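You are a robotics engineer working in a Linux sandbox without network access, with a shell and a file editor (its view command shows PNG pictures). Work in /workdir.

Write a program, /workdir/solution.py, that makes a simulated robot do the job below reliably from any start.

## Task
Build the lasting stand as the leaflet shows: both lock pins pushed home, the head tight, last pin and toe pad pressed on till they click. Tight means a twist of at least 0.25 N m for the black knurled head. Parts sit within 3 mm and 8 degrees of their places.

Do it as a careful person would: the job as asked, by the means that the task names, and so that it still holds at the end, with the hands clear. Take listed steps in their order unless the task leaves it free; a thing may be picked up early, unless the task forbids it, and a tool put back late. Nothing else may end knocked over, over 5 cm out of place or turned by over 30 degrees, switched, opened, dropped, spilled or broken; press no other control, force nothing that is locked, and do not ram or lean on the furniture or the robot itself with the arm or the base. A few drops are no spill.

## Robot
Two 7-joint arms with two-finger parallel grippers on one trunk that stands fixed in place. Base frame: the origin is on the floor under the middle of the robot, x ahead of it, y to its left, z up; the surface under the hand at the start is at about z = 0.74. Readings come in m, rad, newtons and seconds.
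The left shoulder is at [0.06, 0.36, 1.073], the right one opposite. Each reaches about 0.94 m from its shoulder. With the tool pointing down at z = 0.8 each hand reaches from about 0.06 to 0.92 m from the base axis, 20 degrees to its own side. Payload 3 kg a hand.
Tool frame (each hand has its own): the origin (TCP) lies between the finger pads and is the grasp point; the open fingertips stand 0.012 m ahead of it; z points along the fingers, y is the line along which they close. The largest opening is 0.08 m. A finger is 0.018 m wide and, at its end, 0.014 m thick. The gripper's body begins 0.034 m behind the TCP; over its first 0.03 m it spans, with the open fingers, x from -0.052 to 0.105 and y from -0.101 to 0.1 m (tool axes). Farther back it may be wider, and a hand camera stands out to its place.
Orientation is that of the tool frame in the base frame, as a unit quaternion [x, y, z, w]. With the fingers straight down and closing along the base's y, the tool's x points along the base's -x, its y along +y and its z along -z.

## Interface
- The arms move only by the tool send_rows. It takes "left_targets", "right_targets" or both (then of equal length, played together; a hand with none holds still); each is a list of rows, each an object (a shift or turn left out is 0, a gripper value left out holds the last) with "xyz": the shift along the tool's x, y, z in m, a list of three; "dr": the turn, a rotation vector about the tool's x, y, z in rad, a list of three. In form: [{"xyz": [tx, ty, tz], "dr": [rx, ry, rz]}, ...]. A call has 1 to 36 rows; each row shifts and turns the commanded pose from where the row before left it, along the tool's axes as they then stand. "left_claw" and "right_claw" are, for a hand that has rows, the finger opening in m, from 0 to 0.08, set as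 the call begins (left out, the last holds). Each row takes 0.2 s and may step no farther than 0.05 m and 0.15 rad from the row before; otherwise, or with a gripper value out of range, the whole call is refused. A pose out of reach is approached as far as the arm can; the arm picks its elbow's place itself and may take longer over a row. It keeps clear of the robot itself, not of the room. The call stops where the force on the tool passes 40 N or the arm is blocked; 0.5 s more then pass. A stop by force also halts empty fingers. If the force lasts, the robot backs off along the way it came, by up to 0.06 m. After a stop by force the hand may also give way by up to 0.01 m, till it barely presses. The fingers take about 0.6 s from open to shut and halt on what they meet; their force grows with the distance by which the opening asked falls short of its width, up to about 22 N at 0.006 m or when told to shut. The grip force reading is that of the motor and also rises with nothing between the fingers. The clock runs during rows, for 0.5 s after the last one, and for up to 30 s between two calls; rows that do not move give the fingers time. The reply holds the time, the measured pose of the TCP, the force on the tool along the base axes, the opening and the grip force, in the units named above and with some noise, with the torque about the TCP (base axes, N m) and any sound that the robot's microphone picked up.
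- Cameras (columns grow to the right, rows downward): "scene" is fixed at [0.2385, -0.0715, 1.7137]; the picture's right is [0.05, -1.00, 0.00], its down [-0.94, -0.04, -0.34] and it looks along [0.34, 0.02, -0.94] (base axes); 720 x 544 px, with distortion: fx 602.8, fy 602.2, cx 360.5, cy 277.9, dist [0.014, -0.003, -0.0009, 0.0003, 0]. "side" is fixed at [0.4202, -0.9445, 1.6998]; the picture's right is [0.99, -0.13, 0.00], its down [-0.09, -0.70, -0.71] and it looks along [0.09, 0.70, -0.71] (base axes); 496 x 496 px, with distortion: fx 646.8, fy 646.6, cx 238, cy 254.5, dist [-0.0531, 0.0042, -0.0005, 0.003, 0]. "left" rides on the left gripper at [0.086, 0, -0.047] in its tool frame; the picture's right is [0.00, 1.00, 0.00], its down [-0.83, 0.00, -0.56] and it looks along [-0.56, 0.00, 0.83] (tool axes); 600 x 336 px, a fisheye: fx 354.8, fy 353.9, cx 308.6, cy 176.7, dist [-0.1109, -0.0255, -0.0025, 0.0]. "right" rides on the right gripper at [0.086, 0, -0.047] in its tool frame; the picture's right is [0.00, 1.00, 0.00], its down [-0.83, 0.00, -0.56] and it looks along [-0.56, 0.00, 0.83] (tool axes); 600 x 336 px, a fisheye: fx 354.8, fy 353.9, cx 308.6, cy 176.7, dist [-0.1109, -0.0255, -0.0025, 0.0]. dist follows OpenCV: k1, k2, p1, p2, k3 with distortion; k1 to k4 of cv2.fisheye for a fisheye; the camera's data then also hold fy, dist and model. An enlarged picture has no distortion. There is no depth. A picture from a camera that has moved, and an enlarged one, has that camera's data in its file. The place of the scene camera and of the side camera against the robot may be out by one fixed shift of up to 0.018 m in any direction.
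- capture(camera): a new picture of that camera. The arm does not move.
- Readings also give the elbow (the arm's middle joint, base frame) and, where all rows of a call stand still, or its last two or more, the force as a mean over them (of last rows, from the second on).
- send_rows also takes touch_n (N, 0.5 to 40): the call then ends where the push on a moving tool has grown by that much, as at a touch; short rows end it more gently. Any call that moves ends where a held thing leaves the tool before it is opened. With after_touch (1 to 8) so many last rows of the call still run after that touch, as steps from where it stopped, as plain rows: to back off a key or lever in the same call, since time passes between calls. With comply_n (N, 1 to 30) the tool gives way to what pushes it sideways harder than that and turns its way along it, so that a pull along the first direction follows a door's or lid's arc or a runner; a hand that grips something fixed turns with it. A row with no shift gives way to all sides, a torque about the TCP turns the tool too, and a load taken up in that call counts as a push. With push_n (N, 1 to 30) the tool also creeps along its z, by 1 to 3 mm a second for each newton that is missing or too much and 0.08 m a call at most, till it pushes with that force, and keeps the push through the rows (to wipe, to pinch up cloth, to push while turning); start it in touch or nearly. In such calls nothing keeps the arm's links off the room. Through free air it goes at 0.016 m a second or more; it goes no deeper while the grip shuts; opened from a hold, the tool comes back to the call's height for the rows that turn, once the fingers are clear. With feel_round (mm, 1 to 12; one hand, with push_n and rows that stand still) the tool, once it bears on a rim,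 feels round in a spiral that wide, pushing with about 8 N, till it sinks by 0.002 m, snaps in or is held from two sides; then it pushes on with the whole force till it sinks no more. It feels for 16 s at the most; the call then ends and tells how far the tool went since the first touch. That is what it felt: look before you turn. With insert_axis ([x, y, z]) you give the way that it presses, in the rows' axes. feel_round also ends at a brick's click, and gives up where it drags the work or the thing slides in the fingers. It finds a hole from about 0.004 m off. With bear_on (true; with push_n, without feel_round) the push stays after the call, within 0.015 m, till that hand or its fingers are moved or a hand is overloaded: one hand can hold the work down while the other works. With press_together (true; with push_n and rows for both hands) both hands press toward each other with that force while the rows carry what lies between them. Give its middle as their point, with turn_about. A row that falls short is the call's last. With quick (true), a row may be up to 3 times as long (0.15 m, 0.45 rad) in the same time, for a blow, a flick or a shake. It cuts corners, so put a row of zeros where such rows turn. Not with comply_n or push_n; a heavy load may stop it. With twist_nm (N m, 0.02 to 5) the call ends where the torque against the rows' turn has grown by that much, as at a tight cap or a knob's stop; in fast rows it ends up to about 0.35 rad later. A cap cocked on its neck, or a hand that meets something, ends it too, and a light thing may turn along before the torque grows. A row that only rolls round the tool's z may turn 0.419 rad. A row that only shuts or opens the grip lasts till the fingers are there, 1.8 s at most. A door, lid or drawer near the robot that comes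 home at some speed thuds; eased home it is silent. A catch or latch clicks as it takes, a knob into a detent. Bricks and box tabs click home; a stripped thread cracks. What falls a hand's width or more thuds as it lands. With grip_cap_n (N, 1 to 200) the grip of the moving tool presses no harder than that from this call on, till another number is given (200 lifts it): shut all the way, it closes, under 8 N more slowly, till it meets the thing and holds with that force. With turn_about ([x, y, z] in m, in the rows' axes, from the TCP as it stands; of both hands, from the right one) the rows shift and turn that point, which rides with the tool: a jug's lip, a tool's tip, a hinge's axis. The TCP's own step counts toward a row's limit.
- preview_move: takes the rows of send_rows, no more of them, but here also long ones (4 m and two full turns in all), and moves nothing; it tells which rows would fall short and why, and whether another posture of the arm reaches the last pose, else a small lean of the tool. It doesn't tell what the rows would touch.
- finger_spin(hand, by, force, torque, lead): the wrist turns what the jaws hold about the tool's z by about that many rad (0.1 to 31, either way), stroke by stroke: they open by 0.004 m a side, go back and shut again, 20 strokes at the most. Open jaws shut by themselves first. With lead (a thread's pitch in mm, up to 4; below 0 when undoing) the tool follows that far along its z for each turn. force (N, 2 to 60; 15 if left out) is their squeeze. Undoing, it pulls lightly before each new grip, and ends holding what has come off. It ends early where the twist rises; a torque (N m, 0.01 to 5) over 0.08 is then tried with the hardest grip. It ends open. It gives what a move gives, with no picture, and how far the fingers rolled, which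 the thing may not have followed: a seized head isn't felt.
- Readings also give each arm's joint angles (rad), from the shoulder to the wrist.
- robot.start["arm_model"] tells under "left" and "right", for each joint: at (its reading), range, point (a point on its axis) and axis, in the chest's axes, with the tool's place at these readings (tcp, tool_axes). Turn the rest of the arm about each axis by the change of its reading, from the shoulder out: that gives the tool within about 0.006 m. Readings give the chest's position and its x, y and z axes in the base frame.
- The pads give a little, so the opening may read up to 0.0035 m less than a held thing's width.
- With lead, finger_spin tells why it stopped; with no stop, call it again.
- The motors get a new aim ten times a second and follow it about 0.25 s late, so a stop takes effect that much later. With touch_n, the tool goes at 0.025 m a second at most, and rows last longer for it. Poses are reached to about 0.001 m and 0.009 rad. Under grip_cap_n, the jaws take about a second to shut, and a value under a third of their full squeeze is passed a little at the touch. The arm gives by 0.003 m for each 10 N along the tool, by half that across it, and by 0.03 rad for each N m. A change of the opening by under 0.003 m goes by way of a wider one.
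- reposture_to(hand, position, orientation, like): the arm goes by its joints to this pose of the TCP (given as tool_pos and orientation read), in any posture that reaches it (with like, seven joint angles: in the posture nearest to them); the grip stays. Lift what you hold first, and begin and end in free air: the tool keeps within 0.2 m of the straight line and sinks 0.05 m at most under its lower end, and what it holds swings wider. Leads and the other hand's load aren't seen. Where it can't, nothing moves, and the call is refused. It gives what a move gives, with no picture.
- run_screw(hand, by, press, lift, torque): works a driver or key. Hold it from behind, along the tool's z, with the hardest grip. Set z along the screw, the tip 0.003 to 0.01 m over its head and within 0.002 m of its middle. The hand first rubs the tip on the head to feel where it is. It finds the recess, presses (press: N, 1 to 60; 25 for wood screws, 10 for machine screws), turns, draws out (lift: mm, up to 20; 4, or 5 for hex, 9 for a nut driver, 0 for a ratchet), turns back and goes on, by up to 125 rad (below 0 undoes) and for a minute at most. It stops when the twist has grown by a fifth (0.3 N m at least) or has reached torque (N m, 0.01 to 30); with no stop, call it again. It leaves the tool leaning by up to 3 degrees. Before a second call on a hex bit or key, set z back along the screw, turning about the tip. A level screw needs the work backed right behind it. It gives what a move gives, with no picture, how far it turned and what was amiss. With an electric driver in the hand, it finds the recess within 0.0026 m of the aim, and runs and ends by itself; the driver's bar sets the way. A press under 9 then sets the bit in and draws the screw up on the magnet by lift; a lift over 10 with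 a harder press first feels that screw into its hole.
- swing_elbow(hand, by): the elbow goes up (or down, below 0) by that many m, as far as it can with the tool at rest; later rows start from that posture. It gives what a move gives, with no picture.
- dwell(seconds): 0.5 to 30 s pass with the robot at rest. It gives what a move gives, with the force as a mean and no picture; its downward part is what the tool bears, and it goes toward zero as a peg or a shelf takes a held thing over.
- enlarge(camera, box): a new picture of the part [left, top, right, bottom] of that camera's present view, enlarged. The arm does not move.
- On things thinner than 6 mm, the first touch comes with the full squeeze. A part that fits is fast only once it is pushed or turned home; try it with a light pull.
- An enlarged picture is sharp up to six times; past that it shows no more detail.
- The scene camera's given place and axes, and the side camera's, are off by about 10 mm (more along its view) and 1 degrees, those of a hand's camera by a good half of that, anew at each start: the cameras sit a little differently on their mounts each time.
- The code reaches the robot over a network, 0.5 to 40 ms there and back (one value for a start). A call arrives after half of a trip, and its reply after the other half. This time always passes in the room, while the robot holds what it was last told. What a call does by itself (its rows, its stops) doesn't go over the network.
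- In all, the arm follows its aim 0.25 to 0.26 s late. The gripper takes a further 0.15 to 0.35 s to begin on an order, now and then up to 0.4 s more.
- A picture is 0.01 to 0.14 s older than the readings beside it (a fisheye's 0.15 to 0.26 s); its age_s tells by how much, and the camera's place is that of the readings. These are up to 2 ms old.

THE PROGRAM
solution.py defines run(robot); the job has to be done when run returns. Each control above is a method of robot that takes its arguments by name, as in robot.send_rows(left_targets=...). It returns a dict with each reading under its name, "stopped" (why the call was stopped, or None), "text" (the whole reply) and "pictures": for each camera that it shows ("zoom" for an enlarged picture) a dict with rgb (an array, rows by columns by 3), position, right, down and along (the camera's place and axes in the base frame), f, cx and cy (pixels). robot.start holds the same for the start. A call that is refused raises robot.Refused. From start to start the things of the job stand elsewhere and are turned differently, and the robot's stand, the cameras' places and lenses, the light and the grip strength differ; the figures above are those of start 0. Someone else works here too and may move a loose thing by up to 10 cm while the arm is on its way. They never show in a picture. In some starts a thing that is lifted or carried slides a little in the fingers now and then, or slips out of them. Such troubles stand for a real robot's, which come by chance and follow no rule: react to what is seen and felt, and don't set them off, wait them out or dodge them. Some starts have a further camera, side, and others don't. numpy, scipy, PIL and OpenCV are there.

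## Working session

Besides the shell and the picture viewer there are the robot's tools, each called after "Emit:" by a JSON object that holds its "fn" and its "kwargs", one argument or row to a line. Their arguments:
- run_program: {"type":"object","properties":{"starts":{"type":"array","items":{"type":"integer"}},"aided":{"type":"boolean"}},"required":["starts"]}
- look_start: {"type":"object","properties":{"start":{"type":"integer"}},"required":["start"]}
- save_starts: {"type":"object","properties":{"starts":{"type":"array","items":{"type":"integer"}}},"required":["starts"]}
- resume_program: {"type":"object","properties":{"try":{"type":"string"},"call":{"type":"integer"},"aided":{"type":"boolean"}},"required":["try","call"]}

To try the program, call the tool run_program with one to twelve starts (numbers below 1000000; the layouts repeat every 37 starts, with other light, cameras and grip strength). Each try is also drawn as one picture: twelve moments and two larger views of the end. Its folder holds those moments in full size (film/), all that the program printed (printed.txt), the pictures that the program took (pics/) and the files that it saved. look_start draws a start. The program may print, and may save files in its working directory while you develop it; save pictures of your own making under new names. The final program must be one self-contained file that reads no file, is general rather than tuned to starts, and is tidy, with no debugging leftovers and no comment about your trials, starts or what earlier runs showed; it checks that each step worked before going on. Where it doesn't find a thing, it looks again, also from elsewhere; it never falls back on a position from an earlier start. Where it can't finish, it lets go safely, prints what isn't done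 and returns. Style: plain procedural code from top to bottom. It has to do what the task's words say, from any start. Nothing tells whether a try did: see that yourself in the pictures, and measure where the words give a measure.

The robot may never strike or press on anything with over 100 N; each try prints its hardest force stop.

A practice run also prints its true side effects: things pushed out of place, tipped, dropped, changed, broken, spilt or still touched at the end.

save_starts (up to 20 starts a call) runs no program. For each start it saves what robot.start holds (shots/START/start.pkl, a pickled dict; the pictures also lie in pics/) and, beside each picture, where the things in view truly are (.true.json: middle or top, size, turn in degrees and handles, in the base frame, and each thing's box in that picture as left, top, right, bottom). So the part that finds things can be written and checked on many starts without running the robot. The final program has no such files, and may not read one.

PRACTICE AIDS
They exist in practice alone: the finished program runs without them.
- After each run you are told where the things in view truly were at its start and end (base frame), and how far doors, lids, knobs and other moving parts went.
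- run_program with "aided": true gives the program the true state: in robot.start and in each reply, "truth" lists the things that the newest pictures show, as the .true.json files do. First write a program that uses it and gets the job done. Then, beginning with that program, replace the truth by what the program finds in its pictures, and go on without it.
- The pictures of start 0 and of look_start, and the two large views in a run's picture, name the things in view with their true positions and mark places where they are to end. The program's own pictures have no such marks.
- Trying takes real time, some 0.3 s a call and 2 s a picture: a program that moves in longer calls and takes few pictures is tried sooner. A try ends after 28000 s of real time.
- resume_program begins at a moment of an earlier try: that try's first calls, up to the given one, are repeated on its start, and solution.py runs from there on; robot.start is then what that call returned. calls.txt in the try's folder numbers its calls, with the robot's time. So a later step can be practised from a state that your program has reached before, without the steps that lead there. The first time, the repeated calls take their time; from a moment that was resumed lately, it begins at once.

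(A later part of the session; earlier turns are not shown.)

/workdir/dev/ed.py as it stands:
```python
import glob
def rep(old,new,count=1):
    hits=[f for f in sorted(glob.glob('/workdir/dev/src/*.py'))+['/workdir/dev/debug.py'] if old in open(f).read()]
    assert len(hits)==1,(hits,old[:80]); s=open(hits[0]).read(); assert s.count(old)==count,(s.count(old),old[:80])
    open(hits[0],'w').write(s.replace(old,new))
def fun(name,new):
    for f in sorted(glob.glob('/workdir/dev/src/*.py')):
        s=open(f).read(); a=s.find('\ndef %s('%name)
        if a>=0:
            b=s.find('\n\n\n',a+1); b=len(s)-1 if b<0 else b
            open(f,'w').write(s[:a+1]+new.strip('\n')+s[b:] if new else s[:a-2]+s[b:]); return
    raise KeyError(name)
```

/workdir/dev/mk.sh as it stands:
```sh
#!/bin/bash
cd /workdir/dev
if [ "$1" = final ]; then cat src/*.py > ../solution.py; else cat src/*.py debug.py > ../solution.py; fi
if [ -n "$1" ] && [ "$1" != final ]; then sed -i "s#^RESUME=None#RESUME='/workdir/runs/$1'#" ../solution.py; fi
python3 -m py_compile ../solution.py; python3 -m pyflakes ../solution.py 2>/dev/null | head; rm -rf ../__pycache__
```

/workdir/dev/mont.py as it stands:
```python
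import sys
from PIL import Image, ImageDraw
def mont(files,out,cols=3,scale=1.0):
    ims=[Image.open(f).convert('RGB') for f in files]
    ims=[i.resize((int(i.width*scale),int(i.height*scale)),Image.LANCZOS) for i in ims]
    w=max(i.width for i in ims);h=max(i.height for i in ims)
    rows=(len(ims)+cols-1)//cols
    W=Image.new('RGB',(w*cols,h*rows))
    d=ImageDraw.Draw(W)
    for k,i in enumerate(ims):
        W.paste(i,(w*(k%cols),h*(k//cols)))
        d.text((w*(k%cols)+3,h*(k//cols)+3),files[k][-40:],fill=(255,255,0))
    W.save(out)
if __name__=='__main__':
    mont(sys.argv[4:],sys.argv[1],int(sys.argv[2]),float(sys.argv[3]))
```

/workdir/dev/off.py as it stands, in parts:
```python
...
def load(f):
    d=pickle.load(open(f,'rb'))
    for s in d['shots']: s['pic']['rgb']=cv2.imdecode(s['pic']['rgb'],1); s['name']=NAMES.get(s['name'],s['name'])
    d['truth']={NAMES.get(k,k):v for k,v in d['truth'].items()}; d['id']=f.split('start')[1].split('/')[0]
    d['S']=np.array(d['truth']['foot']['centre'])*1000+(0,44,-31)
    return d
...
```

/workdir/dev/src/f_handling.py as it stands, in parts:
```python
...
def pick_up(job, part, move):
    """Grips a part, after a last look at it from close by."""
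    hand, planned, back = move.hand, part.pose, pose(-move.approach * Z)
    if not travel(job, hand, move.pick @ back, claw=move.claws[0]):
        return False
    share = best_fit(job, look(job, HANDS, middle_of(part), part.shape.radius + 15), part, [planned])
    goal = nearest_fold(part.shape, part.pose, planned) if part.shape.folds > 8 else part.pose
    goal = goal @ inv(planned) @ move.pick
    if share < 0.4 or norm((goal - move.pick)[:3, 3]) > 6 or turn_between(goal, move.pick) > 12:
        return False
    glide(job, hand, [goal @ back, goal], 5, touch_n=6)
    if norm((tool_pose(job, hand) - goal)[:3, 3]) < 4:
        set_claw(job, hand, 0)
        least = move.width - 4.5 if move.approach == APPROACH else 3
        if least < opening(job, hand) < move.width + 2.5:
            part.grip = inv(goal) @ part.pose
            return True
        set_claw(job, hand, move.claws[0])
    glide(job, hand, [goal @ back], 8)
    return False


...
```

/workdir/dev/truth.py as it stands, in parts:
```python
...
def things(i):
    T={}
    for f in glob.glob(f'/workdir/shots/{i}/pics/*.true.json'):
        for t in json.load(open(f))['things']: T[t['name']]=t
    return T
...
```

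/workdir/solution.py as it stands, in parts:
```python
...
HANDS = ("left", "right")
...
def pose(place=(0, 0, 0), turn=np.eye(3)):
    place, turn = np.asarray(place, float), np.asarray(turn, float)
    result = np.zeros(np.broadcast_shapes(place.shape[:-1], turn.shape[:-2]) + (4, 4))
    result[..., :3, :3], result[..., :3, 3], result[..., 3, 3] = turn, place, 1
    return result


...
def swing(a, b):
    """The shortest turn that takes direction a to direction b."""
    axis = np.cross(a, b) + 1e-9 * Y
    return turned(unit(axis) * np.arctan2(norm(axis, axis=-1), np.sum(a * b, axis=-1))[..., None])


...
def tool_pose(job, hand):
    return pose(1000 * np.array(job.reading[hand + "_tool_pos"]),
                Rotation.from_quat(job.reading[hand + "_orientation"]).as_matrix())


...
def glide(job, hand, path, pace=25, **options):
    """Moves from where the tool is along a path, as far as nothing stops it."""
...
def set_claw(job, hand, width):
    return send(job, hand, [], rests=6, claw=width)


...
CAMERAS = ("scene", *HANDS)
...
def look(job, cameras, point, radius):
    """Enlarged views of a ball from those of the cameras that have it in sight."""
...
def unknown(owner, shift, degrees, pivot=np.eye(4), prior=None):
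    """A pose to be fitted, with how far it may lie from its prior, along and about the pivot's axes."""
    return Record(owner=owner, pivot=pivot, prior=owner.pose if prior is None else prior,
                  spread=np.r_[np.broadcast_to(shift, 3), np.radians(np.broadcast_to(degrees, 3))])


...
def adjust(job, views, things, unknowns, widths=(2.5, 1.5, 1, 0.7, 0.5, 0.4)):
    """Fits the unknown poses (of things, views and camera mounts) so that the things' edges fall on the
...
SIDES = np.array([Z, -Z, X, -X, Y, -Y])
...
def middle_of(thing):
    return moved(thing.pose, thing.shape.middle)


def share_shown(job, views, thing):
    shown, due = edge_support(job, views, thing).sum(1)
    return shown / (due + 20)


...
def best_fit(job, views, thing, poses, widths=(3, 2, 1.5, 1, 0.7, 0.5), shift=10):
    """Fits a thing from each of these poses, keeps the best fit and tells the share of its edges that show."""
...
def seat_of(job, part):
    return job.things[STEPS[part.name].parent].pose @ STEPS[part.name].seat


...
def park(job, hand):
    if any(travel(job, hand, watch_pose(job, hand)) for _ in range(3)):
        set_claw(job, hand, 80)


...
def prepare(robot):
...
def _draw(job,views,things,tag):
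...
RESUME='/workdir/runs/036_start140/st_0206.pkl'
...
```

View /tmp/m.jpg

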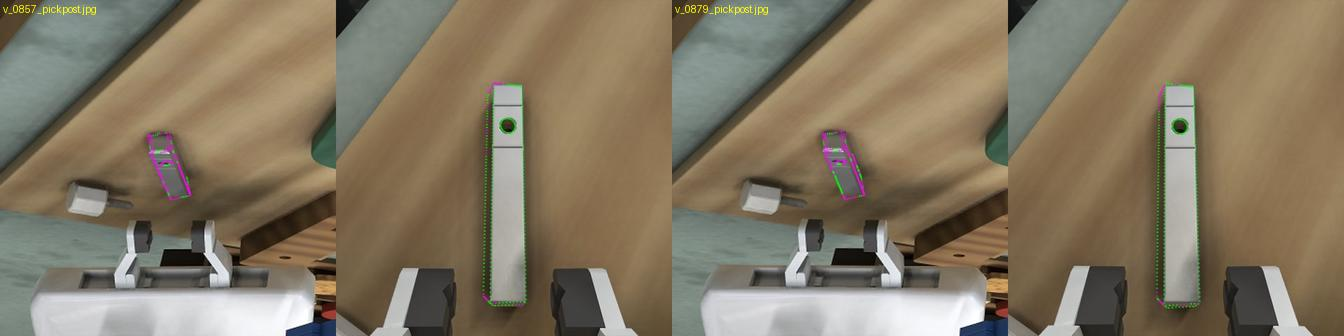

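```bash
cd /workdir/dev; cat src/d_finding.py
```

```text
# ---------------------------------------------------------------- finding things

EDGE_DIRECTIONS = 8
MARGIN = 80
SIDES = np.array([Z, -Z, X, -X, Y, -Y])
SLANTS = unit(np.array([way for way in lattice((1, 1, 1), 1) if way @ way > 1]))

# The usual value and the spread of log(red / green), log(blue / green) and log(brightness).
TONES = np.array([[1, -1, 0], [0, -1, 1], [1 / 3, 1 / 3, 1 / 3]])
STEEL = (0.06, -0.11, 4.7), (0.14, 0.15, 0.7)
BLACK = (0.03, -0.06, 3.9), (0.17, 0.17, 0.55)
YELLOW = (0.23, -0.95, 4.4), (0.2, 0.45, 0.8)
WHITE = (0.05, -0.08, 5.2), (0.1, 0.13, 0.5)
COLOURS = {"foot": ((-0.38, -0.23, 4.5), (0.17, 0.15, 0.6)), "red pin": ((0.95, -0.22, 4.4), (0.45, 0.25, 0.8)),
           "arm": ((-0.3, 0.4, 4.45), (0.25, 0.2, 0.8)), "tray": ((0.35, -0.4, 4.6), (0.25, 0.25, 0.7)),
           "column": STEEL, "last pin": STEEL, "post": STEEL, "head": BLACK, "pad": BLACK, "holder": YELLOW,
           "ring": YELLOW, "white pin": WHITE, "leaflet": WHITE}


def colour_likeness(view, thing):
    tones = cv2.transform(np.log(cv2.GaussianBlur(view.rgb.astype(np.float32), (0, 0), 1) + 10), TONES)
    usual, spread = np.float32(COLOURS[thing.name])
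    return 1 / (1 + np.sum(((tones - usual) / spread) ** 2, -1) ** 2)


def sketch(view, thing):
    """Gives a coarse view maps of how well each pixel suits an edge of each direction, and the thing's colour."""
    directions = np.arctan2(*view.normals.T[::-1]) / np.pi * EDGE_DIRECTIONS
    maps = []
    for k in range(EDGE_DIRECTIONS):
        chosen = np.abs((directions - k + EDGE_DIRECTIONS / 2) % EDGE_DIRECTIONS - EDGE_DIRECTIONS / 2) < 1
        blank = np.ones(view.rgb.shape[:2], np.uint8)
        blank[tuple(np.round(view.edges[chosen]).astype(int).T[::-1])] = 0
        near = 1 / (1 + (np.minimum(cv2.distanceTransform(blank, cv2.DIST_L2, 3), 99) / 2) ** 2)
        maps.append(near - 0.8 * cv2.GaussianBlur(near, (0, 0), 8))
    view.maps = np.pad([*maps, 0.5 * colour_likeness(view, thing)], ((0, 0), (MARGIN, MARGIN), (MARGIN, MARGIN)))
    return view


def template(view, shape, at):
    """Where in a sketch's maps the edges and the faces of a shape at this pose fall."""
    relative = inv(eye_of(view)) @ at
    eye = inv(relative)[:3, 3]
    numbers = outline(shape, eye)
    run = np.cumsum(shape.length[numbers])
    numbers = numbers[np.searchsorted(run, run[-1] * (np.arange(64) + 0.5) / 64)]
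    numbers = numbers[~hidden(shape.points[numbers], eye, shape)]
    facing = shape.skin[np.sum((eye - shape.skin) * shape.normals, 1) > 0]
    points = moved(relative, np.vstack([shape.points[numbers], facing[::len(facing) // 24 + 1]]))
    across = np.cross(points[:len(numbers)], shape.along[numbers] @ relative[:3, :3].T)
    layers = np.full(len(points), EDGE_DIRECTIONS)
    layers[:len(numbers)] = np.round(np.arctan2(across[:, 1], across[:, 0]) / np.pi * EDGE_DIRECTIONS) % EDGE_DIRECTIONS
    columns, rows = np.clip(np.round(to_pixels(view, points)), -40, np.array(view.rgb.shape[1::-1]) + 39).astype(int).T + MARGIN
    return np.ravel_multi_index((layers, rows, columns), view.maps.shape)


def scan(sketches, shape, poses, shifts):
    """Each pose with the shift that suits the sketches best, and its score; the best come first."""
    scores = np.zeros((len(poses), len(shifts)))
    for view in sketches:
        back = inv(eye_of(view))
        for score, at in zip(scores, poses):
            middle = moved(at, shape.middle)
            steps = np.round(to_pixels(view, moved(back, middle + shifts)) - to_pixels(view, moved(back, middle)))
            steps = (steps @ (1, view.maps.shape[2])).astype(int)
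            score += view.maps.take(template(view, shape, at)[:, None] + steps, mode="clip").mean(0) / len(sketches)
    order = np.argsort(-scores.max(1))
    return (pose(shifts[scores.argmax(1)]) @ poses)[order], scores.max(1)[order]


def resting_poses(shape, sides, count=None, highest=40):
    """A shape lying at the origin with each of these sides up on which it could rest, turned all round."""
    turns = (all_round(count or int(8 + shape.radius / 3))[:, None] @ swing(sides, Z)).reshape(-1, 4, 4)
    poses = distinct(shape, turns @ pose(-shape.middle), len(turns), degrees=3)
    heights = -moved(poses, shape.skin)[..., 2].min(1)
    return (pose(np.outer(heights, Z)) @ poses)[(heights < highest) | (poses[:, 2, 2] > 0.99)]


def levelled(shape, at):
    """The pose of a round shape rolled about its axis till its x axis is level."""
    return at @ about(Z, -np.degrees(np.arctan2(at[2, 0], at[2, 1]))) if shape.folds > 8 else at


def jostled(shape, poses, degrees, count):
    """The poses, and each of them turned a little about its middle in several ways."""
    turns = turned(np.radians(degrees) * np.random.default_rng(0).normal(size=(len(poses) * count, 3)))
    turns[::count] = pose()
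    return np.repeat(poses, count, 0) @ pose(shape.middle) @ turns @ pose(-shape.middle)


def distinct(shape, poses, count, distance=8, degrees=20):
    """The first few poses that differ from each other."""
    kept = []
    while len(poses) and len(kept) < count:
        kept.append(poses[0])
        apart = norm(moved(poses, shape.middle) - moved(poses[0], shape.middle), axis=1)
        turn = angle_between(poses[:, :3, 2], poses[0, :3, 2]) if shape.folds > 8 else turn_between(poses, poses[0])
        poses = poses[(apart > distance) | (turn > degrees)]
    return np.array(kept)


def free(thing, shift=10, degrees=20):
    """A thing may move in any way, except that a held one stays midway between the fingers."""
    if thing.grip is None:
        return unknown(thing, shift, degrees, pose(thing.shape.middle))
    return unknown(thing, (shift, 0.4, shift), degrees, pose(thing.shape.middle, thing.grip[:3, :3].T))


def level(thing, shift=30, degrees=10):
    return unknown(thing, (shift, shift, 0.01), (0.01, 0.01, degrees))


def middle_of(thing):
    return moved(thing.pose, thing.shape.middle)


def share_shown(job, views, thing):
    shown, due = edge_support(job, views, thing).sum(1)
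    return shown / (due + 20)


def play(job, thing):
    """How a thing of the stand can move: the foot slides on the board, and the column only rocks in the foot."""
    if thing.name == "column" and thing.seated:
        return unknown(thing, 0.01, 0.2, pose(20 * Z), seat_of(job, thing))
    return level(thing) if thing.name == "foot" else free(thing, 2, 2)


def refit(job, views, thing):
    """Follows a thing of the stand that may have shifted a little, if enough of it shows."""
    fits = [(0.3, thing.pose)]
    for thing.pose in [thing.pose, *(seat_of(job, thing) @ about(Z, [0, -4, 4]) if thing.seated else [])]:
        adjust(job, views, [thing], [play(job, thing)], (3, 2, 1, 0.7, 0.5))
        if thing.name != "column" or angle_between(thing.pose[:3, 2], Z) < 2.2 or not thing.seated:
            fits.append((share_shown(job, views, thing), thing.pose))
        if len(fits) > 2 and max(fit[0] for fit in fits) > 0.7:
            break
    share, thing.pose = max(fits, key=lambda fit: fit[0])
    return share


def compare(job, views, part, parent):
    """Fits a part and its parent together, so that what the cameras are out by cancels."""
    refit(job, views, parent)
    adjust(job, views, [part, parent], [free(part, 1, 1), play(job, parent), *map(wobble, views)], (1, 0.7, 0.5))


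def best_fit(job, views, thing, poses, widths=(3, 2, 1.5, 1, 0.7, 0.5), shift=10):
    """Fits a thing from each of these poses, keeps the best fit and tells the share of its edges that show."""
    fits = []
    for thing.pose in poses:
        adjust(job, views, [thing], [free(thing, shift)], widths)
        shown, due = edge_support(job, views, thing).sum(1)
        fits.append((shown - due / 2, shown / (due + 20), thing.pose))
    _, share, thing.pose = max(fits, key=lambda fit: fit[0])
    return share


def tell_ends_apart(job, views, thing):
    """Picks among the poses of a part that have much the same outline."""
    turns = np.array([pose(), about(Z, 90), about(X, 180), about(Z, 90) @ about(X, 180), *about(Y, [180, 180])])
    pivots = pose([thing.shape.middle] * 5 + [thing.shape.solids[0].mean(0)])
    return best_fit(job, views, thing, thing.pose @ pivots @ turns @ inv(pivots), (2, 1, 0.7, 0.5))


def inspect(job, views, thing, poses, reach):
    """Finds a part within reach of one of these poses, and tells the share of its edges that show."""
    shape = thing.shape
    sketches = [sketch(resampled(view, 1.5), thing) for view in views]
    poses, _ = scan(sketches, shape, poses, lattice(reach, 4))
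    for degrees, count in ((12, 8), (6, 6)):
        poses = jostled(shape, distinct(shape, poses, count), degrees * min(1, 50 / shape.radius), 12)
        poses, _ = scan(sketches, shape, poses, lattice((6, 6, 6), 2))
    return best_fit(job, views, thing, distinct(shape, poses, 5))


def inspect_place(job, views, thing, place):
    """Finds how a part lies on the table near a place."""
    fits = []
    for sides in (SIDES, SLANTS):
        inspect(job, views, thing, pose((*place[:2], BOARD)) @ resting_poses(thing.shape, sides), (24, 24, 16))
        fits.append((tell_ends_apart(job, views, thing), thing.pose))
        if not 0.25 < fits[0][0] < 0.66:
            break
    return max(fits, key=lambda fit: fit[0])


def unexplained(job, view, thing):
    """The view without the edges that belong to the other things, or are too long to belong to this one."""
    drawn, covered = np.zeros((2, *view.rgb.shape[:2]), np.uint8)
    pixels = tuple(np.int32(view.edges.round()).T[::-1])
    drawn[pixels] = 1
    longest = (2 * thing.shape.radius + 30) / view.grain
    lines = cv2.HoughLinesP(cv2.dilate(drawn, np.ones((2, 2))), 1, 0.005, 50, minLineLength=longest, maxLineGap=2)
    if lines is not None:
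        cv2.polylines(covered, lines.reshape(-1, 2, 2), False, 1)
    for other in known_things(job) + view.grippers:
        relative = inv(eye_of(view)) @ other.pose
        if other is job.things["board"]:
            numbers = visible_edges(job, view, other)
            ends = other.shape.points[numbers, None] + other.shape.along[numbers, None] * [[-3], [3]]
            cv2.polylines(covered, np.int32(to_pixels(view, moved(relative, ends)).round()), False, 1, 3)
        elif other is not thing:
            for solid in other.shape.solids:
                cv2.fillConvexPoly(covered, cv2.convexHull(np.int32(to_pixels(view, moved(relative, solid)))), 1)
    kept = cv2.dilate(covered, np.ones((3, 3)))[pixels] == 0
    return with_edges(view, view.edges[kept], view.normals[kept])


def table_tiles(job):
    return moved(job.things["board"].pose, np.array([(0, y, 0) for y in (-370, -75, 220)]))


def overview(job):
    if not job.overviews:
        for place in table_tiles(job):
            job.overviews += [resampled(view, 1.5) for view in look(job, CAMERAS, place, 260)]
    return job.overviews


def likely_poses(job, thing):
    """The poses in which wide views of the table suggest a part; the likeliest come first."""
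    cells = moved(job.things["board"].pose, lattice((240, 480, 0), 48) + (30, -150, 0))
    favour = np.ones(len(cells))
    if thing.pose is not None:
        favour += np.exp(-(norm((cells - middle_of(thing))[:, :2], axis=1) / 160) ** 2) / 2
    sketches = [sketch(unexplained(job, view, thing), thing) for view in overview(job)]
    clues = [{} for _ in cells]
    for view in sketches:
        interest = cv2.blur(np.maximum(view.maps[:-1].max(0), 0) ** 2 * view.maps[-1], (45, 45))
        for k in np.flatnonzero(in_sight(view, cells + 20 * Z, []) & (np.abs(cells - view.point)[:, 1] < 330)):
            if view.camera not in clues[k] or norm(cells[k] - view.point) < norm(cells[k] - clues[k][view.camera][1].point):
                column, row = to_pixels(view, moved(inv(eye_of(view)), cells[k] + 20 * Z)).astype(int) + MARGIN
                clues[k][view.camera] = interest[row, column], view
    worth = np.array([sum(np.sqrt(abs(value)) for value, _ in clue.values()) / (len(clue) + 0.5) for clue in clues])
    worth *= favour
    poses, found = resting_poses(thing.shape, SIDES), []
    for k in np.argsort(-worth)[:min(40, np.sum(worth > 0.3 * worth.max()))]:
        views = [clues[k][camera][1] for camera in CAMERAS if camera in clues[k]]
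        tried, _ = scan(views[:1], thing.shape, pose(cells[k]) @ poses, lattice((24, 24, 0), 3))
        tried, scores = scan(views, thing.shape, distinct(thing.shape, tried, 12, 6, 100), lattice((9, 9, 15), 3))
        found.append((scores[0] * favour[k] ** 0.5 * len(views) / (len(views) + 0.5), tried[0]))
    return distinct(thing.shape, np.array([at for _, at in sorted(found, key=lambda entry: -entry[0])]), 6, 30, 360)


def sightings(job, thing, hints):
    """Fits of a loose part, each with the views it was made in: first where the part was last seen
    or may have gone, then all over the table."""
    if thing.pose is not None:
        last, place = thing.pose, middle_of(thing)
        views = look(job, CAMERAS, place, thing.shape.radius + 35 + 2 * len(hints))
        yield best_fit(job, views, thing, [last, *hints]), thing.pose, views
        yield inspect(job, views, thing, jostled(thing.shape, last[None], 10, 30), (16, 16, 16)), thing.pose, views
        views = look(job, CAMERAS, np.r_[place[:2], BOARD + 15], thing.shape.radius + 45)
        yield *inspect_place(job, views, thing, place), views
    for guess in likely_poses(job, thing):
        place = moved(guess, thing.shape.middle)
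        views = look(job, CAMERAS, place, thing.shape.radius + 35)
        yield *inspect_place(job, views, thing, place), views


def face_tone(job, views, thing, at):
    """The usual colour of the pixels in which a part's faces would show at a pose."""
    points, normals = moved(at, thing.shape.skin), thing.shape.normals @ at[:3, :3].T
    others, colours = [other for other in known_things(job) if other is not thing], [[[128, 128, 128]]]
    for view in views:
        eye = eye_of(view)
        seen = (np.sum(unit(eye[:3, 3] - points) * normals, 1) > 0.3) & in_sight(view, points, others)
        colours.append(view.rgb[tuple(np.int32(to_pixels(view, moved(inv(eye), points[seen])).round()).T[::-1])])
    return np.median(np.log(np.vstack(colours) + 10.0) @ TONES.T, 0)


def has_colour(job, views, thing, at):
    """Whether what shows at a pose is coloured like a part; this alone tells the two lock pins apart."""
    return thing.name not in LOCK_PINS or (face_tone(job, views, thing, at)[0] > 0.4) == (thing.name == "red pin")


def has_room(job, thing, at):
    """Whether a part could be at a pose: not sunk into the table or the board, and not where another thing is."""
    points, board = moved(at, thing.shape.skin), job.things["board"]
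    sunk = min(points[:, 2].min() - TABLE, outside(moved(inv(board.pose), points), board.shape.planes[0]).min()) < -4.5
    return not sunk and all(norm(moved(at, thing.shape.middle) - middle_of(other)) > 8
                            for other in known_things(job) if other is not thing)


def locate(job, thing, hints=()):
    """Finds a loose part with the hands where they are. Its pose is None if it was not found."""
    best = 0.47, None
    for share, at, views in sightings(job, thing, hints):
        if share > best[0] and has_room(job, thing, at) and has_colour(job, views, thing, at):
            best = share, at
        if best[0] > 0.6:
            break
    thing.pose = best[1]
    if thing.pose is None:
        return False
    if thing.name == "ring" and thing.pose[2, 2] < 0:
        thing.pose = thing.pose @ pose(2 * thing.shape.middle) @ about(X, 180)
    thing.pose = levelled(thing.shape, thing.pose)
    return True


def find_fixture(job, cameras, thing, place, reach):
    """Finds a thing that stands level near a place and faces the robot; tells the share of its edges that show."""
    views = [resampled(view, 2.5) for view in look(job, cameras, place, thing.shape.radius + reach)]
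    sketches = [sketch(unexplained(job, view, thing), thing) for view in views]
    poses = pose(place + lattice((reach, reach, 0), 60))[:, None] @ about(Z, np.arange(-24, 25, 3))
    thing.pose = scan(sketches, thing.shape, poses.reshape(-1, 4, 4), lattice((30, 30, 0), 5))[0][0]
    adjust(job, views, [thing], [level(thing)], (6, 4, 3))
    return share_shown(job, views, thing)
```

```bash
cd /workdir/dev; grep -n -A42 "^def unknown" src/c_seeing.py; grep -n -A32 "^def look" src/c_seeing.py; grep -nE " 85[0-9]\.[0-9] s" ../runs/039_start140/calls.txt; ls ../runs/039_start140/pics | wc -l; ls ../runs/039_start140/pics | tail -4
```

```text
154:def unknown(owner, shift, degrees, pivot=np.eye(4), prior=None):
155-    """A pose to be fitted, with how far it may lie from its prior, along and about the pivot's axes."""
156-    return Record(owner=owner, pivot=pivot, prior=owner.pose if prior is None else prior,
157-                  spread=np.r_[np.broadcast_to(shift, 3), np.radians(np.broadcast_to(degrees, 3))])
158-
159-
160-def wobble(view):
161-    return unknown(view, *((0.15, 0.06) if view.camera in HANDS else (0.3, 0.02)), prior=pose())
162-
163-
164-def adjust(job, views, things, unknowns, widths=(2.5, 1.5, 1, 0.7, 0.5, 0.4)):
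165-    """Fits the unknown poses (of things, views and camera mounts) so that the things' edges fall on the
166-    pictures' edges. Edges count as long as they are within about the width of each round."""
167-    for round_number, width in enumerate(np.repeat(widths, 2)):
168-        if round_number % 6 == 0:
169-            pairs = [(view, thing, visible_edges(job, view, thing)) for view in views for thing in things]
170-        firmness = np.concatenate([u.spread for u in unknowns]) ** -2
171-        matrix = np.diag(firmness)
172-        pull = -firmness * np.concatenate([twist_of(inv(u.prior @ u.pivot) @ u.owner.pose @ u.pivot) for u in unknowns])
173-        for view, thing, numbers in pairs:
174-            points, across, miss, unlike, length = match_edges(view, thing, numbers)
175-            weight = length / (1 + (unlike / max(width, view.grain)) ** 2) ** 2 / (0.3 + view.grain ** 2)
176-            slopes = np.zeros((len(points), len(pull)))
177-            chain = (thing, thing.pose, 1), (view, eye_of(view), -1), (view.mount, view.carrier @ view.mount.pose, -1)
178-            for k, u in enumerate(unknowns):
179-                for owner, frame, sign in chain:
180-                    if owner is u.owner:
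181-                        frame = frame @ u.pivot
182-                        way = sign * across @ frame[:3, :3]
183-                        slopes[:, 6 * k:6 * k + 6] = np.c_[way, np.cross(moved(inv(frame), points), way)]
184-            matrix += slopes.T * weight @ slopes
185-            pull += slopes.T * weight @ miss
186-        for u, step in zip(unknowns, np.linalg.solve(matrix, pull).reshape(-1, 6)):
187-            u.owner.pose = u.owner.pose @ u.pivot @ pose(step[:3]) @ turned(step[3:]) @ inv(u.pivot)
188-
189-
190-def edge_support(job, views, thing):
191-    """For each view, the length of the thing's edges that it shows and the length that it should show."""
192-    rows = []
193-    for view in views:
194-        *_, unlike, length = match_edges(view, thing, visible_edges(job, view, thing))
195-        rows.append((length @ np.exp(-(unlike / max(0.9, 1.5 * view.grain)) ** 2), length.sum()))
196-    return np.reshape(rows, (-1, 2)).T
77:def look(job, cameras, point, radius):
78-    """Enlarged views of a ball from those of the cameras that have it in sight."""
79-    views = []
80-    balls = np.vstack([arm_balls(job.arms[hand], joints_now(job, hand))[0] for hand in HANDS])
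81-    for camera in cameras:
82-        carrier = tool_pose(job, camera) if camera in HANDS else pose()
83-        eye = carrier @ job.mounts[camera].pose
84-        box = picture_box(job.robot.start["pictures"][camera], eye, point, radius)
85-        behind_arm = camera not in HANDS and norm(np.cross(balls - point, unit(eye[:3, 3] - point)), axis=1).min() < 60
86-        if box is None or behind_arm:
87-            continue
88-        picture = job.robot.enlarge(camera=camera, box=box)["pictures"]["zoom"]
89-        view = Record(camera=camera, carrier=carrier, mount=job.mounts[camera], pose=pose(), rgb=picture["rgb"],
90-                      f=picture["f"], centre=np.array([picture["cx"], picture["cy"]]) - 0.5,
91-                      point=point, grain=max(moved(inv(eye), point)[2], 50) / picture["f"],
92-                      grippers=[piece for hand in HANDS for piece in gripper_pieces(job, hand)[hand == camera:]])
93-        views.append(resampled(view, 0.25))
94-    return [view for view in views if len(view.edges)]
95-
96-
97-# ---------------------------------------------------------------- fitting shapes to edges
98-
99-def hidden(points, eye, shape):
100-    """Which points a shape hides from the eye; all in the shape's frame."""
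101-    result = np.zeros(len(points), bool)
102-    for planes in shape.planes:
103-        start, end = points @ planes[:, :3].T + planes[:, 3] + 0.1, planes[:, :3] @ eye + planes[:, 3] + 0.1
104-        crossing = start / (start - end + 1e-12)
105-        result |= np.where(start > end, crossing, 0).max(1, initial=0) < np.where(start > end, 1, crossing).min(1, initial=1)
106-    return result
107-
108-
109-def outline(shape, eye):
505:505 855.2 s send_rows
506:506 857.2 s send_rows
507:507 857.2 s enlarge
508:508 857.3 s enlarge
670
740_zoom.json
740_zoom.png
741_zoom.json
741_zoom.png
```

```bash
cd /workdir/dev; cat > e3.py <<'EOF'
from ed import *
rep('''def tell_ends_apart(job, views, thing):''','''def lay_flat(job, views, part):
    """A loose part that seems to lean a little is taken to lie flat, if the views suit that about as well."""
    leaning, share = part.pose, share_shown(job, views, part)
    up, middle = SIDES[np.argmax(SIDES @ leaning[2, :3])], pose(middle_of(part))
    part.pose = middle @ swing(leaning[:3, :3] @ up, Z) @ inv(middle) @ leaning
    adjust(job, views, [part], [unknown(part, 10, 0.01 + 10 * np.abs(up), pose(part.shape.middle))])
    if share_shown(job, views, part) < share - 0.03:
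        part.pose = leaning


def tell_ends_apart(job, views, thing):''')
EOF
python3 e3.py;  ./mk.sh 039_start140/st_0840.pkl; cp ../runs/036_start140/start.pkl ../runs/039_start140/; cat >> ../solution.py <<'EOF'
def _go(robot):
    now=dict(robot.start); robot.start.update(pickle.load(open(os.path.dirname(RESUME)+'/start.pkl','rb'))); job=prepare(robot); job.reading.update(now); s=pickle.load(open(RESUME,'rb'))
    for n,v in s['things'].items(): t=job.things[n]; t.pose,t.seated,t.fast=v
    for k,p in s['mounts'].items(): job.mounts[k].pose=p
    for n in ('post','pad','white pin'):
      p=job.things[n]; P=p.pose; print(n,P[:3,3],P[2,:3]*57.3)
      for cams in (HANDS,CAMERAS):
        p.pose=P; V=look(job,cams,middle_of(p),p.shape.radius+15); s=best_fit(job,V,p,[P]); print(len(V),s,p.pose[:3,3],p.pose[2,:3]*57.3)
        lay_flat(job,V,p); print('  flat',share_shown(job,V,p),p.pose[:3,3],p.pose[2,:3]*57.3); _draw(job,V,[p],n+str(len(cams)))
EOF
```

```text
(no output)
```

Emit:
{"fn": "resume_program", "kwargs": {
  "try": "039_start140",
  "call": 506
}}

```text
start 140: the program ran to its end; ended at 864 s after 13 calls; force stops 0; side effects: none; picture: runs/040_start140/film.png
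truly, at the start (base frame, m): steel column middle [0.666, 0.15, 0.823], turned -102.0 degrees; red lock pin middle [0.675, -0.22, 0.765], turned -90.0 degrees; yellow tack holder middle [0.621, 0.248, 0.765], turned 87.0 degrees; brass height ring middle [0.851, 0.317, 0.76], turned -19.0 degrees; blue toe arm middle [0.653, -0.033, 0.775], turned -90.0 degrees; square toe post middle [0.84, -0.23, 0.801], turned -90.0 degrees; white lock pin middle [0.67, -0.29, 0.765], turned -90.0 degrees; black knurled head middle [0.568, -0.087, 0.756], turned -1.0 degrees; steel last pin middle [0.84, -0.33, 0.792], turned -90.0 degrees; rubber toe pad middle [0.889, -0.185, 0.763], turned 77.0 degrees; stand kit board middle [0.755, -0.03, 0.759], turned -90.0 degrees; black heel top piece middle [0.858, -0.457, 0.759], turned 0.0 degrees; green cast foot middle [0.775, -0.029, 0.785], turned -90.0 degrees; orange heel lift middle [0.853, -0.538, 0.758], turned 0.0 degrees
truly, at the end (base frame, m): steel column middle [0.779, 0.02, 0.846], turned 88.0 degrees; red lock pin middle [0.76, 0.021, 0.799], turned -87.0 degrees; yellow tack holder middle [0.78, 0.057, 0.868], turned -92.0 degrees; brass height ring middle [0.779, 0.02, 0.872], turned -75.0 degrees; blue toe arm middle [0.776, -0.054, 0.898], turned -93.0 degrees; square toe post middle [0.685, -0.199, 0.761], turned -150.0 degrees; white lock pin middle [0.67, -0.29, 0.765], turned -90.0 degrees; black knurled head middle [0.779, 0.019, 0.916], turned -123.0 degrees; steel last pin middle [0.779, 0.018, 0.95], turned -27.0 degrees; rubber toe pad middle [0.685, 0.141, 0.763], turned 90.0 degrees; stand kit board middle [0.755, -0.03, 0.759], turned -90.0 degrees; green cast foot middle [0.778, -0.023, 0.785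], turned -92.0 degrees; black heel top piece middle [0.858, -0.457, 0.759], turned 0.0 degrees; left-foot cork filler middle [0.964, -0.456, 0.757], turned 0.0 degrees; orange heel lift middle [0.853, -0.538, 0.758], turned 0.0 degrees; cream heel lift middle [0.933, -0.538, 0.758], turned 0.0 degrees
post [ 660.9 -158.4  761. ] [-57.2  -2.4   0.1]
2 0.7010444295521332 [ 661.2 -158.9  762.4] [-57.3  -1.1   0.4]
  flat 0.6823765511861614 [ 661.3 -159.   762.8] [-57.3  -0.    0. ]
3 0.7290298706298656 [ 660.7 -158.5  762.3] [-57.2  -3.8   0.2]
  flat 0.7243898134434141 [ 660.8 -158.   763. ] [-57.3  -0.    0. ]
pad [685.4 140.  753.3] [-0.3  0.1 57.3]
1 0.8756169724934646 [685.9 139.  753.7] [-0.1 -0.2 57.3]
  flat 0.8724617869388386 [686.1 138.6 753.5] [-0.  -0.  57.3]
2 0.8610237748837432 [685.2 141.3 755. ] [ 0.1 -0.2 57.3]
  flat 0.8602365898088951 [685.2 141.3 755. ] [ 0.  -0.  57.3]
white pin [ 669.3 -289.9  766.2] [57.3  0.5 -0.1]
2 0.7713748023407984 [ 668.9 -290.3  766.9] [57.3 -0.6  0.1]
  flat 0.7658474826271557 [ 668.9 -290.2  766.9] [57.3 -0.   0. ]
3 0.7948940213830746 [ 669.3 -289.6  767.1] [57.3 -0.3 -0.5]
  flat 0.7953547655970713 [ 669.2 -289.6  767.1] [57.3 -0.  -0. ]
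```

```bash
cd /workdir/dev; cat > e4.py <<'EOF'
from ed import *
rep('''    share = best_fit(job, look(job, HANDS, middle_of(part), part.shape.radius + 15), part, [planned])
''','''    views = look(job, HANDS, middle_of(part), part.shape.radius + 15)
    share = best_fit(job, views, part, [planned])
    lay_flat(job, views, part)
''')
EOF
python3 e4.py; grep -nE " (49[6-9]|50[0-9]|51[0-4])\.[0-9] s" ../runs/039_start140/calls.txt | grep -v enlarge; cd ../runs/039_start140;  python3 ../../dev/mont.py /tmp/m.jpg 1 0.9 v_0501_arm.jpg v_0514_homeredpin.jpg
```

```text
334:334 496.1 s send_rows
335:335 497.9 s send_rows
336:336 501.2 s send_rows
339:339 503.5 s send_rows
340:340 505.6 s send_rows
341:341 511.0 s send_rows
342:342 512.2 s send_rows
343:343 514.5 s send_rows
```

View /tmp/m.jpg

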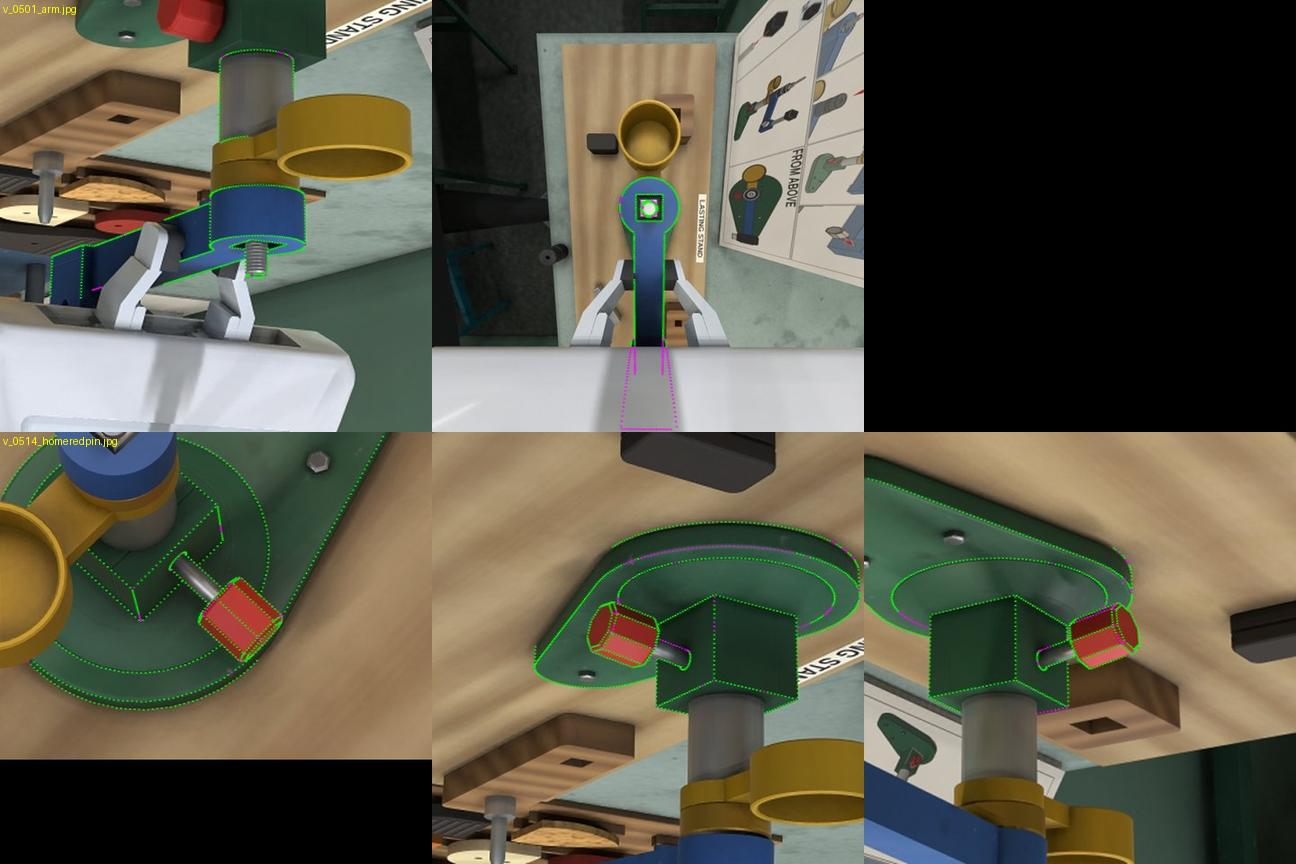

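```bash
cd /workdir/dev; ./mk.sh 039_start140/st_0437.pkl; cat >> ../solution.py <<'EOF'
def _go(robot):
    now=dict(robot.start); robot.start.update(pickle.load(open(os.path.dirname(RESUME)+'/start.pkl','rb'))); job=prepare(robot); job.reading.update(now); s=pickle.load(open(RESUME,'rb'))
    for n,v in s['things'].items(): t=job.things[n]; t.pose,t.seated,t.fast=v
    for k,p in s['mounts'].items(): job.mounts[k].pose=p
    a=job.things['arm']; a.pose=seat_of(job,a)
    def tr(tag):
        T=robot.capture(camera='left')['truth']; print(tag,[(t['name'][:8],t.get('middle') or t.get('centre')) for t in T if t['name'] in('red lock pin','green cast foot','blue toe arm')] if isinstance(T,list) else {k[:8]:v.get('centre') for k,v in T.items() if k in ('red lock pin','green cast foot','blue toe arm')},job.reading['right_wrist_force'])
    tr('held'); set_claw(job,'right',38); tr('open')
    for k in range(3): glide(job,'right',[tool_pose(job,'right')@pose(-15*Z)],8); tr('back')
    park(job,'right'); tr('parked')
EOF
```

```text
(no output)
```

Emit:
{"fn": "resume_program", "kwargs": {
  "try": "039_start140",
  "call": 336,
  "aided": true
}}

```text
start 140: the program ran to its end; ended at 522 s after 13 calls; force stops 0; side effects: none; picture: runs/041_start140/film.png
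truly, at the start (base frame, m): steel column middle [0.666, 0.15, 0.823], turned -102.0 degrees; red lock pin middle [0.675, -0.22, 0.765], turned -90.0 degrees; yellow tack holder middle [0.621, 0.248, 0.765], turned 87.0 degrees; brass height ring middle [0.851, 0.317, 0.76], turned -19.0 degrees; blue toe arm middle [0.653, -0.033, 0.775], turned -90.0 degrees; square toe post middle [0.84, -0.23, 0.801], turned -90.0 degrees; white lock pin middle [0.67, -0.29, 0.765], turned -90.0 degrees; black knurled head middle [0.568, -0.087, 0.756], turned -1.0 degrees; steel last pin middle [0.84, -0.33, 0.792], turned -90.0 degrees; rubber toe pad middle [0.889, -0.185, 0.763], turned 77.0 degrees; stand kit board middle [0.755, -0.03, 0.759], turned -90.0 degrees; black heel top piece middle [0.858, -0.457, 0.759], turned 0.0 degrees; green cast foot middle [0.775, -0.029, 0.785], turned -90.0 degrees; orange heel lift middle [0.853, -0.538, 0.758], turned 0.0 degrees
truly, at the end (base frame, m): steel column middle [0.775, 0.014, 0.846], turned 90.0 degrees; red lock pin middle [0.756, 0.015, 0.8], turned -89.0 degrees; yellow tack holder middle [0.776, 0.051, 0.868], turned -90.0 degrees; brass height ring middle [0.775, 0.013, 0.872], turned -76.0 degrees; blue toe arm middle [0.776, -0.061, 0.894], turned -90.0 degrees; square toe post middle [0.685, -0.199, 0.761], turned -150.0 degrees; white lock pin middle [0.67, -0.29, 0.765], turned -90.0 degrees; black knurled head middle [0.568, -0.087, 0.756], turned -1.0 degrees; steel last pin middle [0.84, -0.33, 0.792], turned -90.0 degrees; rubber toe pad middle [0.685, 0.141, 0.763], turned 90.0 degrees
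held [('red lock', [0.756, 0.015, 0.799]), ('blue toe', [0.776, -0.057, 0.899]), ('green ca', [0.775, -0.029, 0.785])] [-0.6, -1.6, -2.3]
open [('red lock', [0.756, 0.015, 0.8]), ('blue toe', [0.776, -0.061, 0.894]), ('green ca', [0.775, -0.029, 0.785])] [-0.3, -0.3, -0.5]
back [('red lock', [0.756, 0.015, 0.8]), ('blue toe', [0.776, -0.061, 0.894]), ('green ca', [0.775, -0.029, 0.785])] [-1.2, -0.5, -0.9]
back [('red lock', [0.756, 0.015, 0.8]), ('blue toe', [0.776, -0.061, 0.894]), ('green ca', [0.775, -0.029, 0.785])] [0.8, -0.2, 0.3]
back [('red lock', [0.756, 0.015, 0.8]), ('blue toe', [0.776, -0.061, 0.894]), ('green ca', [0.775, -0.029, 0.785])] [0.2, -0.4, 0.6]
parked [('red lock', [0.756, 0.015, 0.8]), ('blue toe', [0.776, -0.061, 0.894])] [-0.3, -0.4, -0.3]
```

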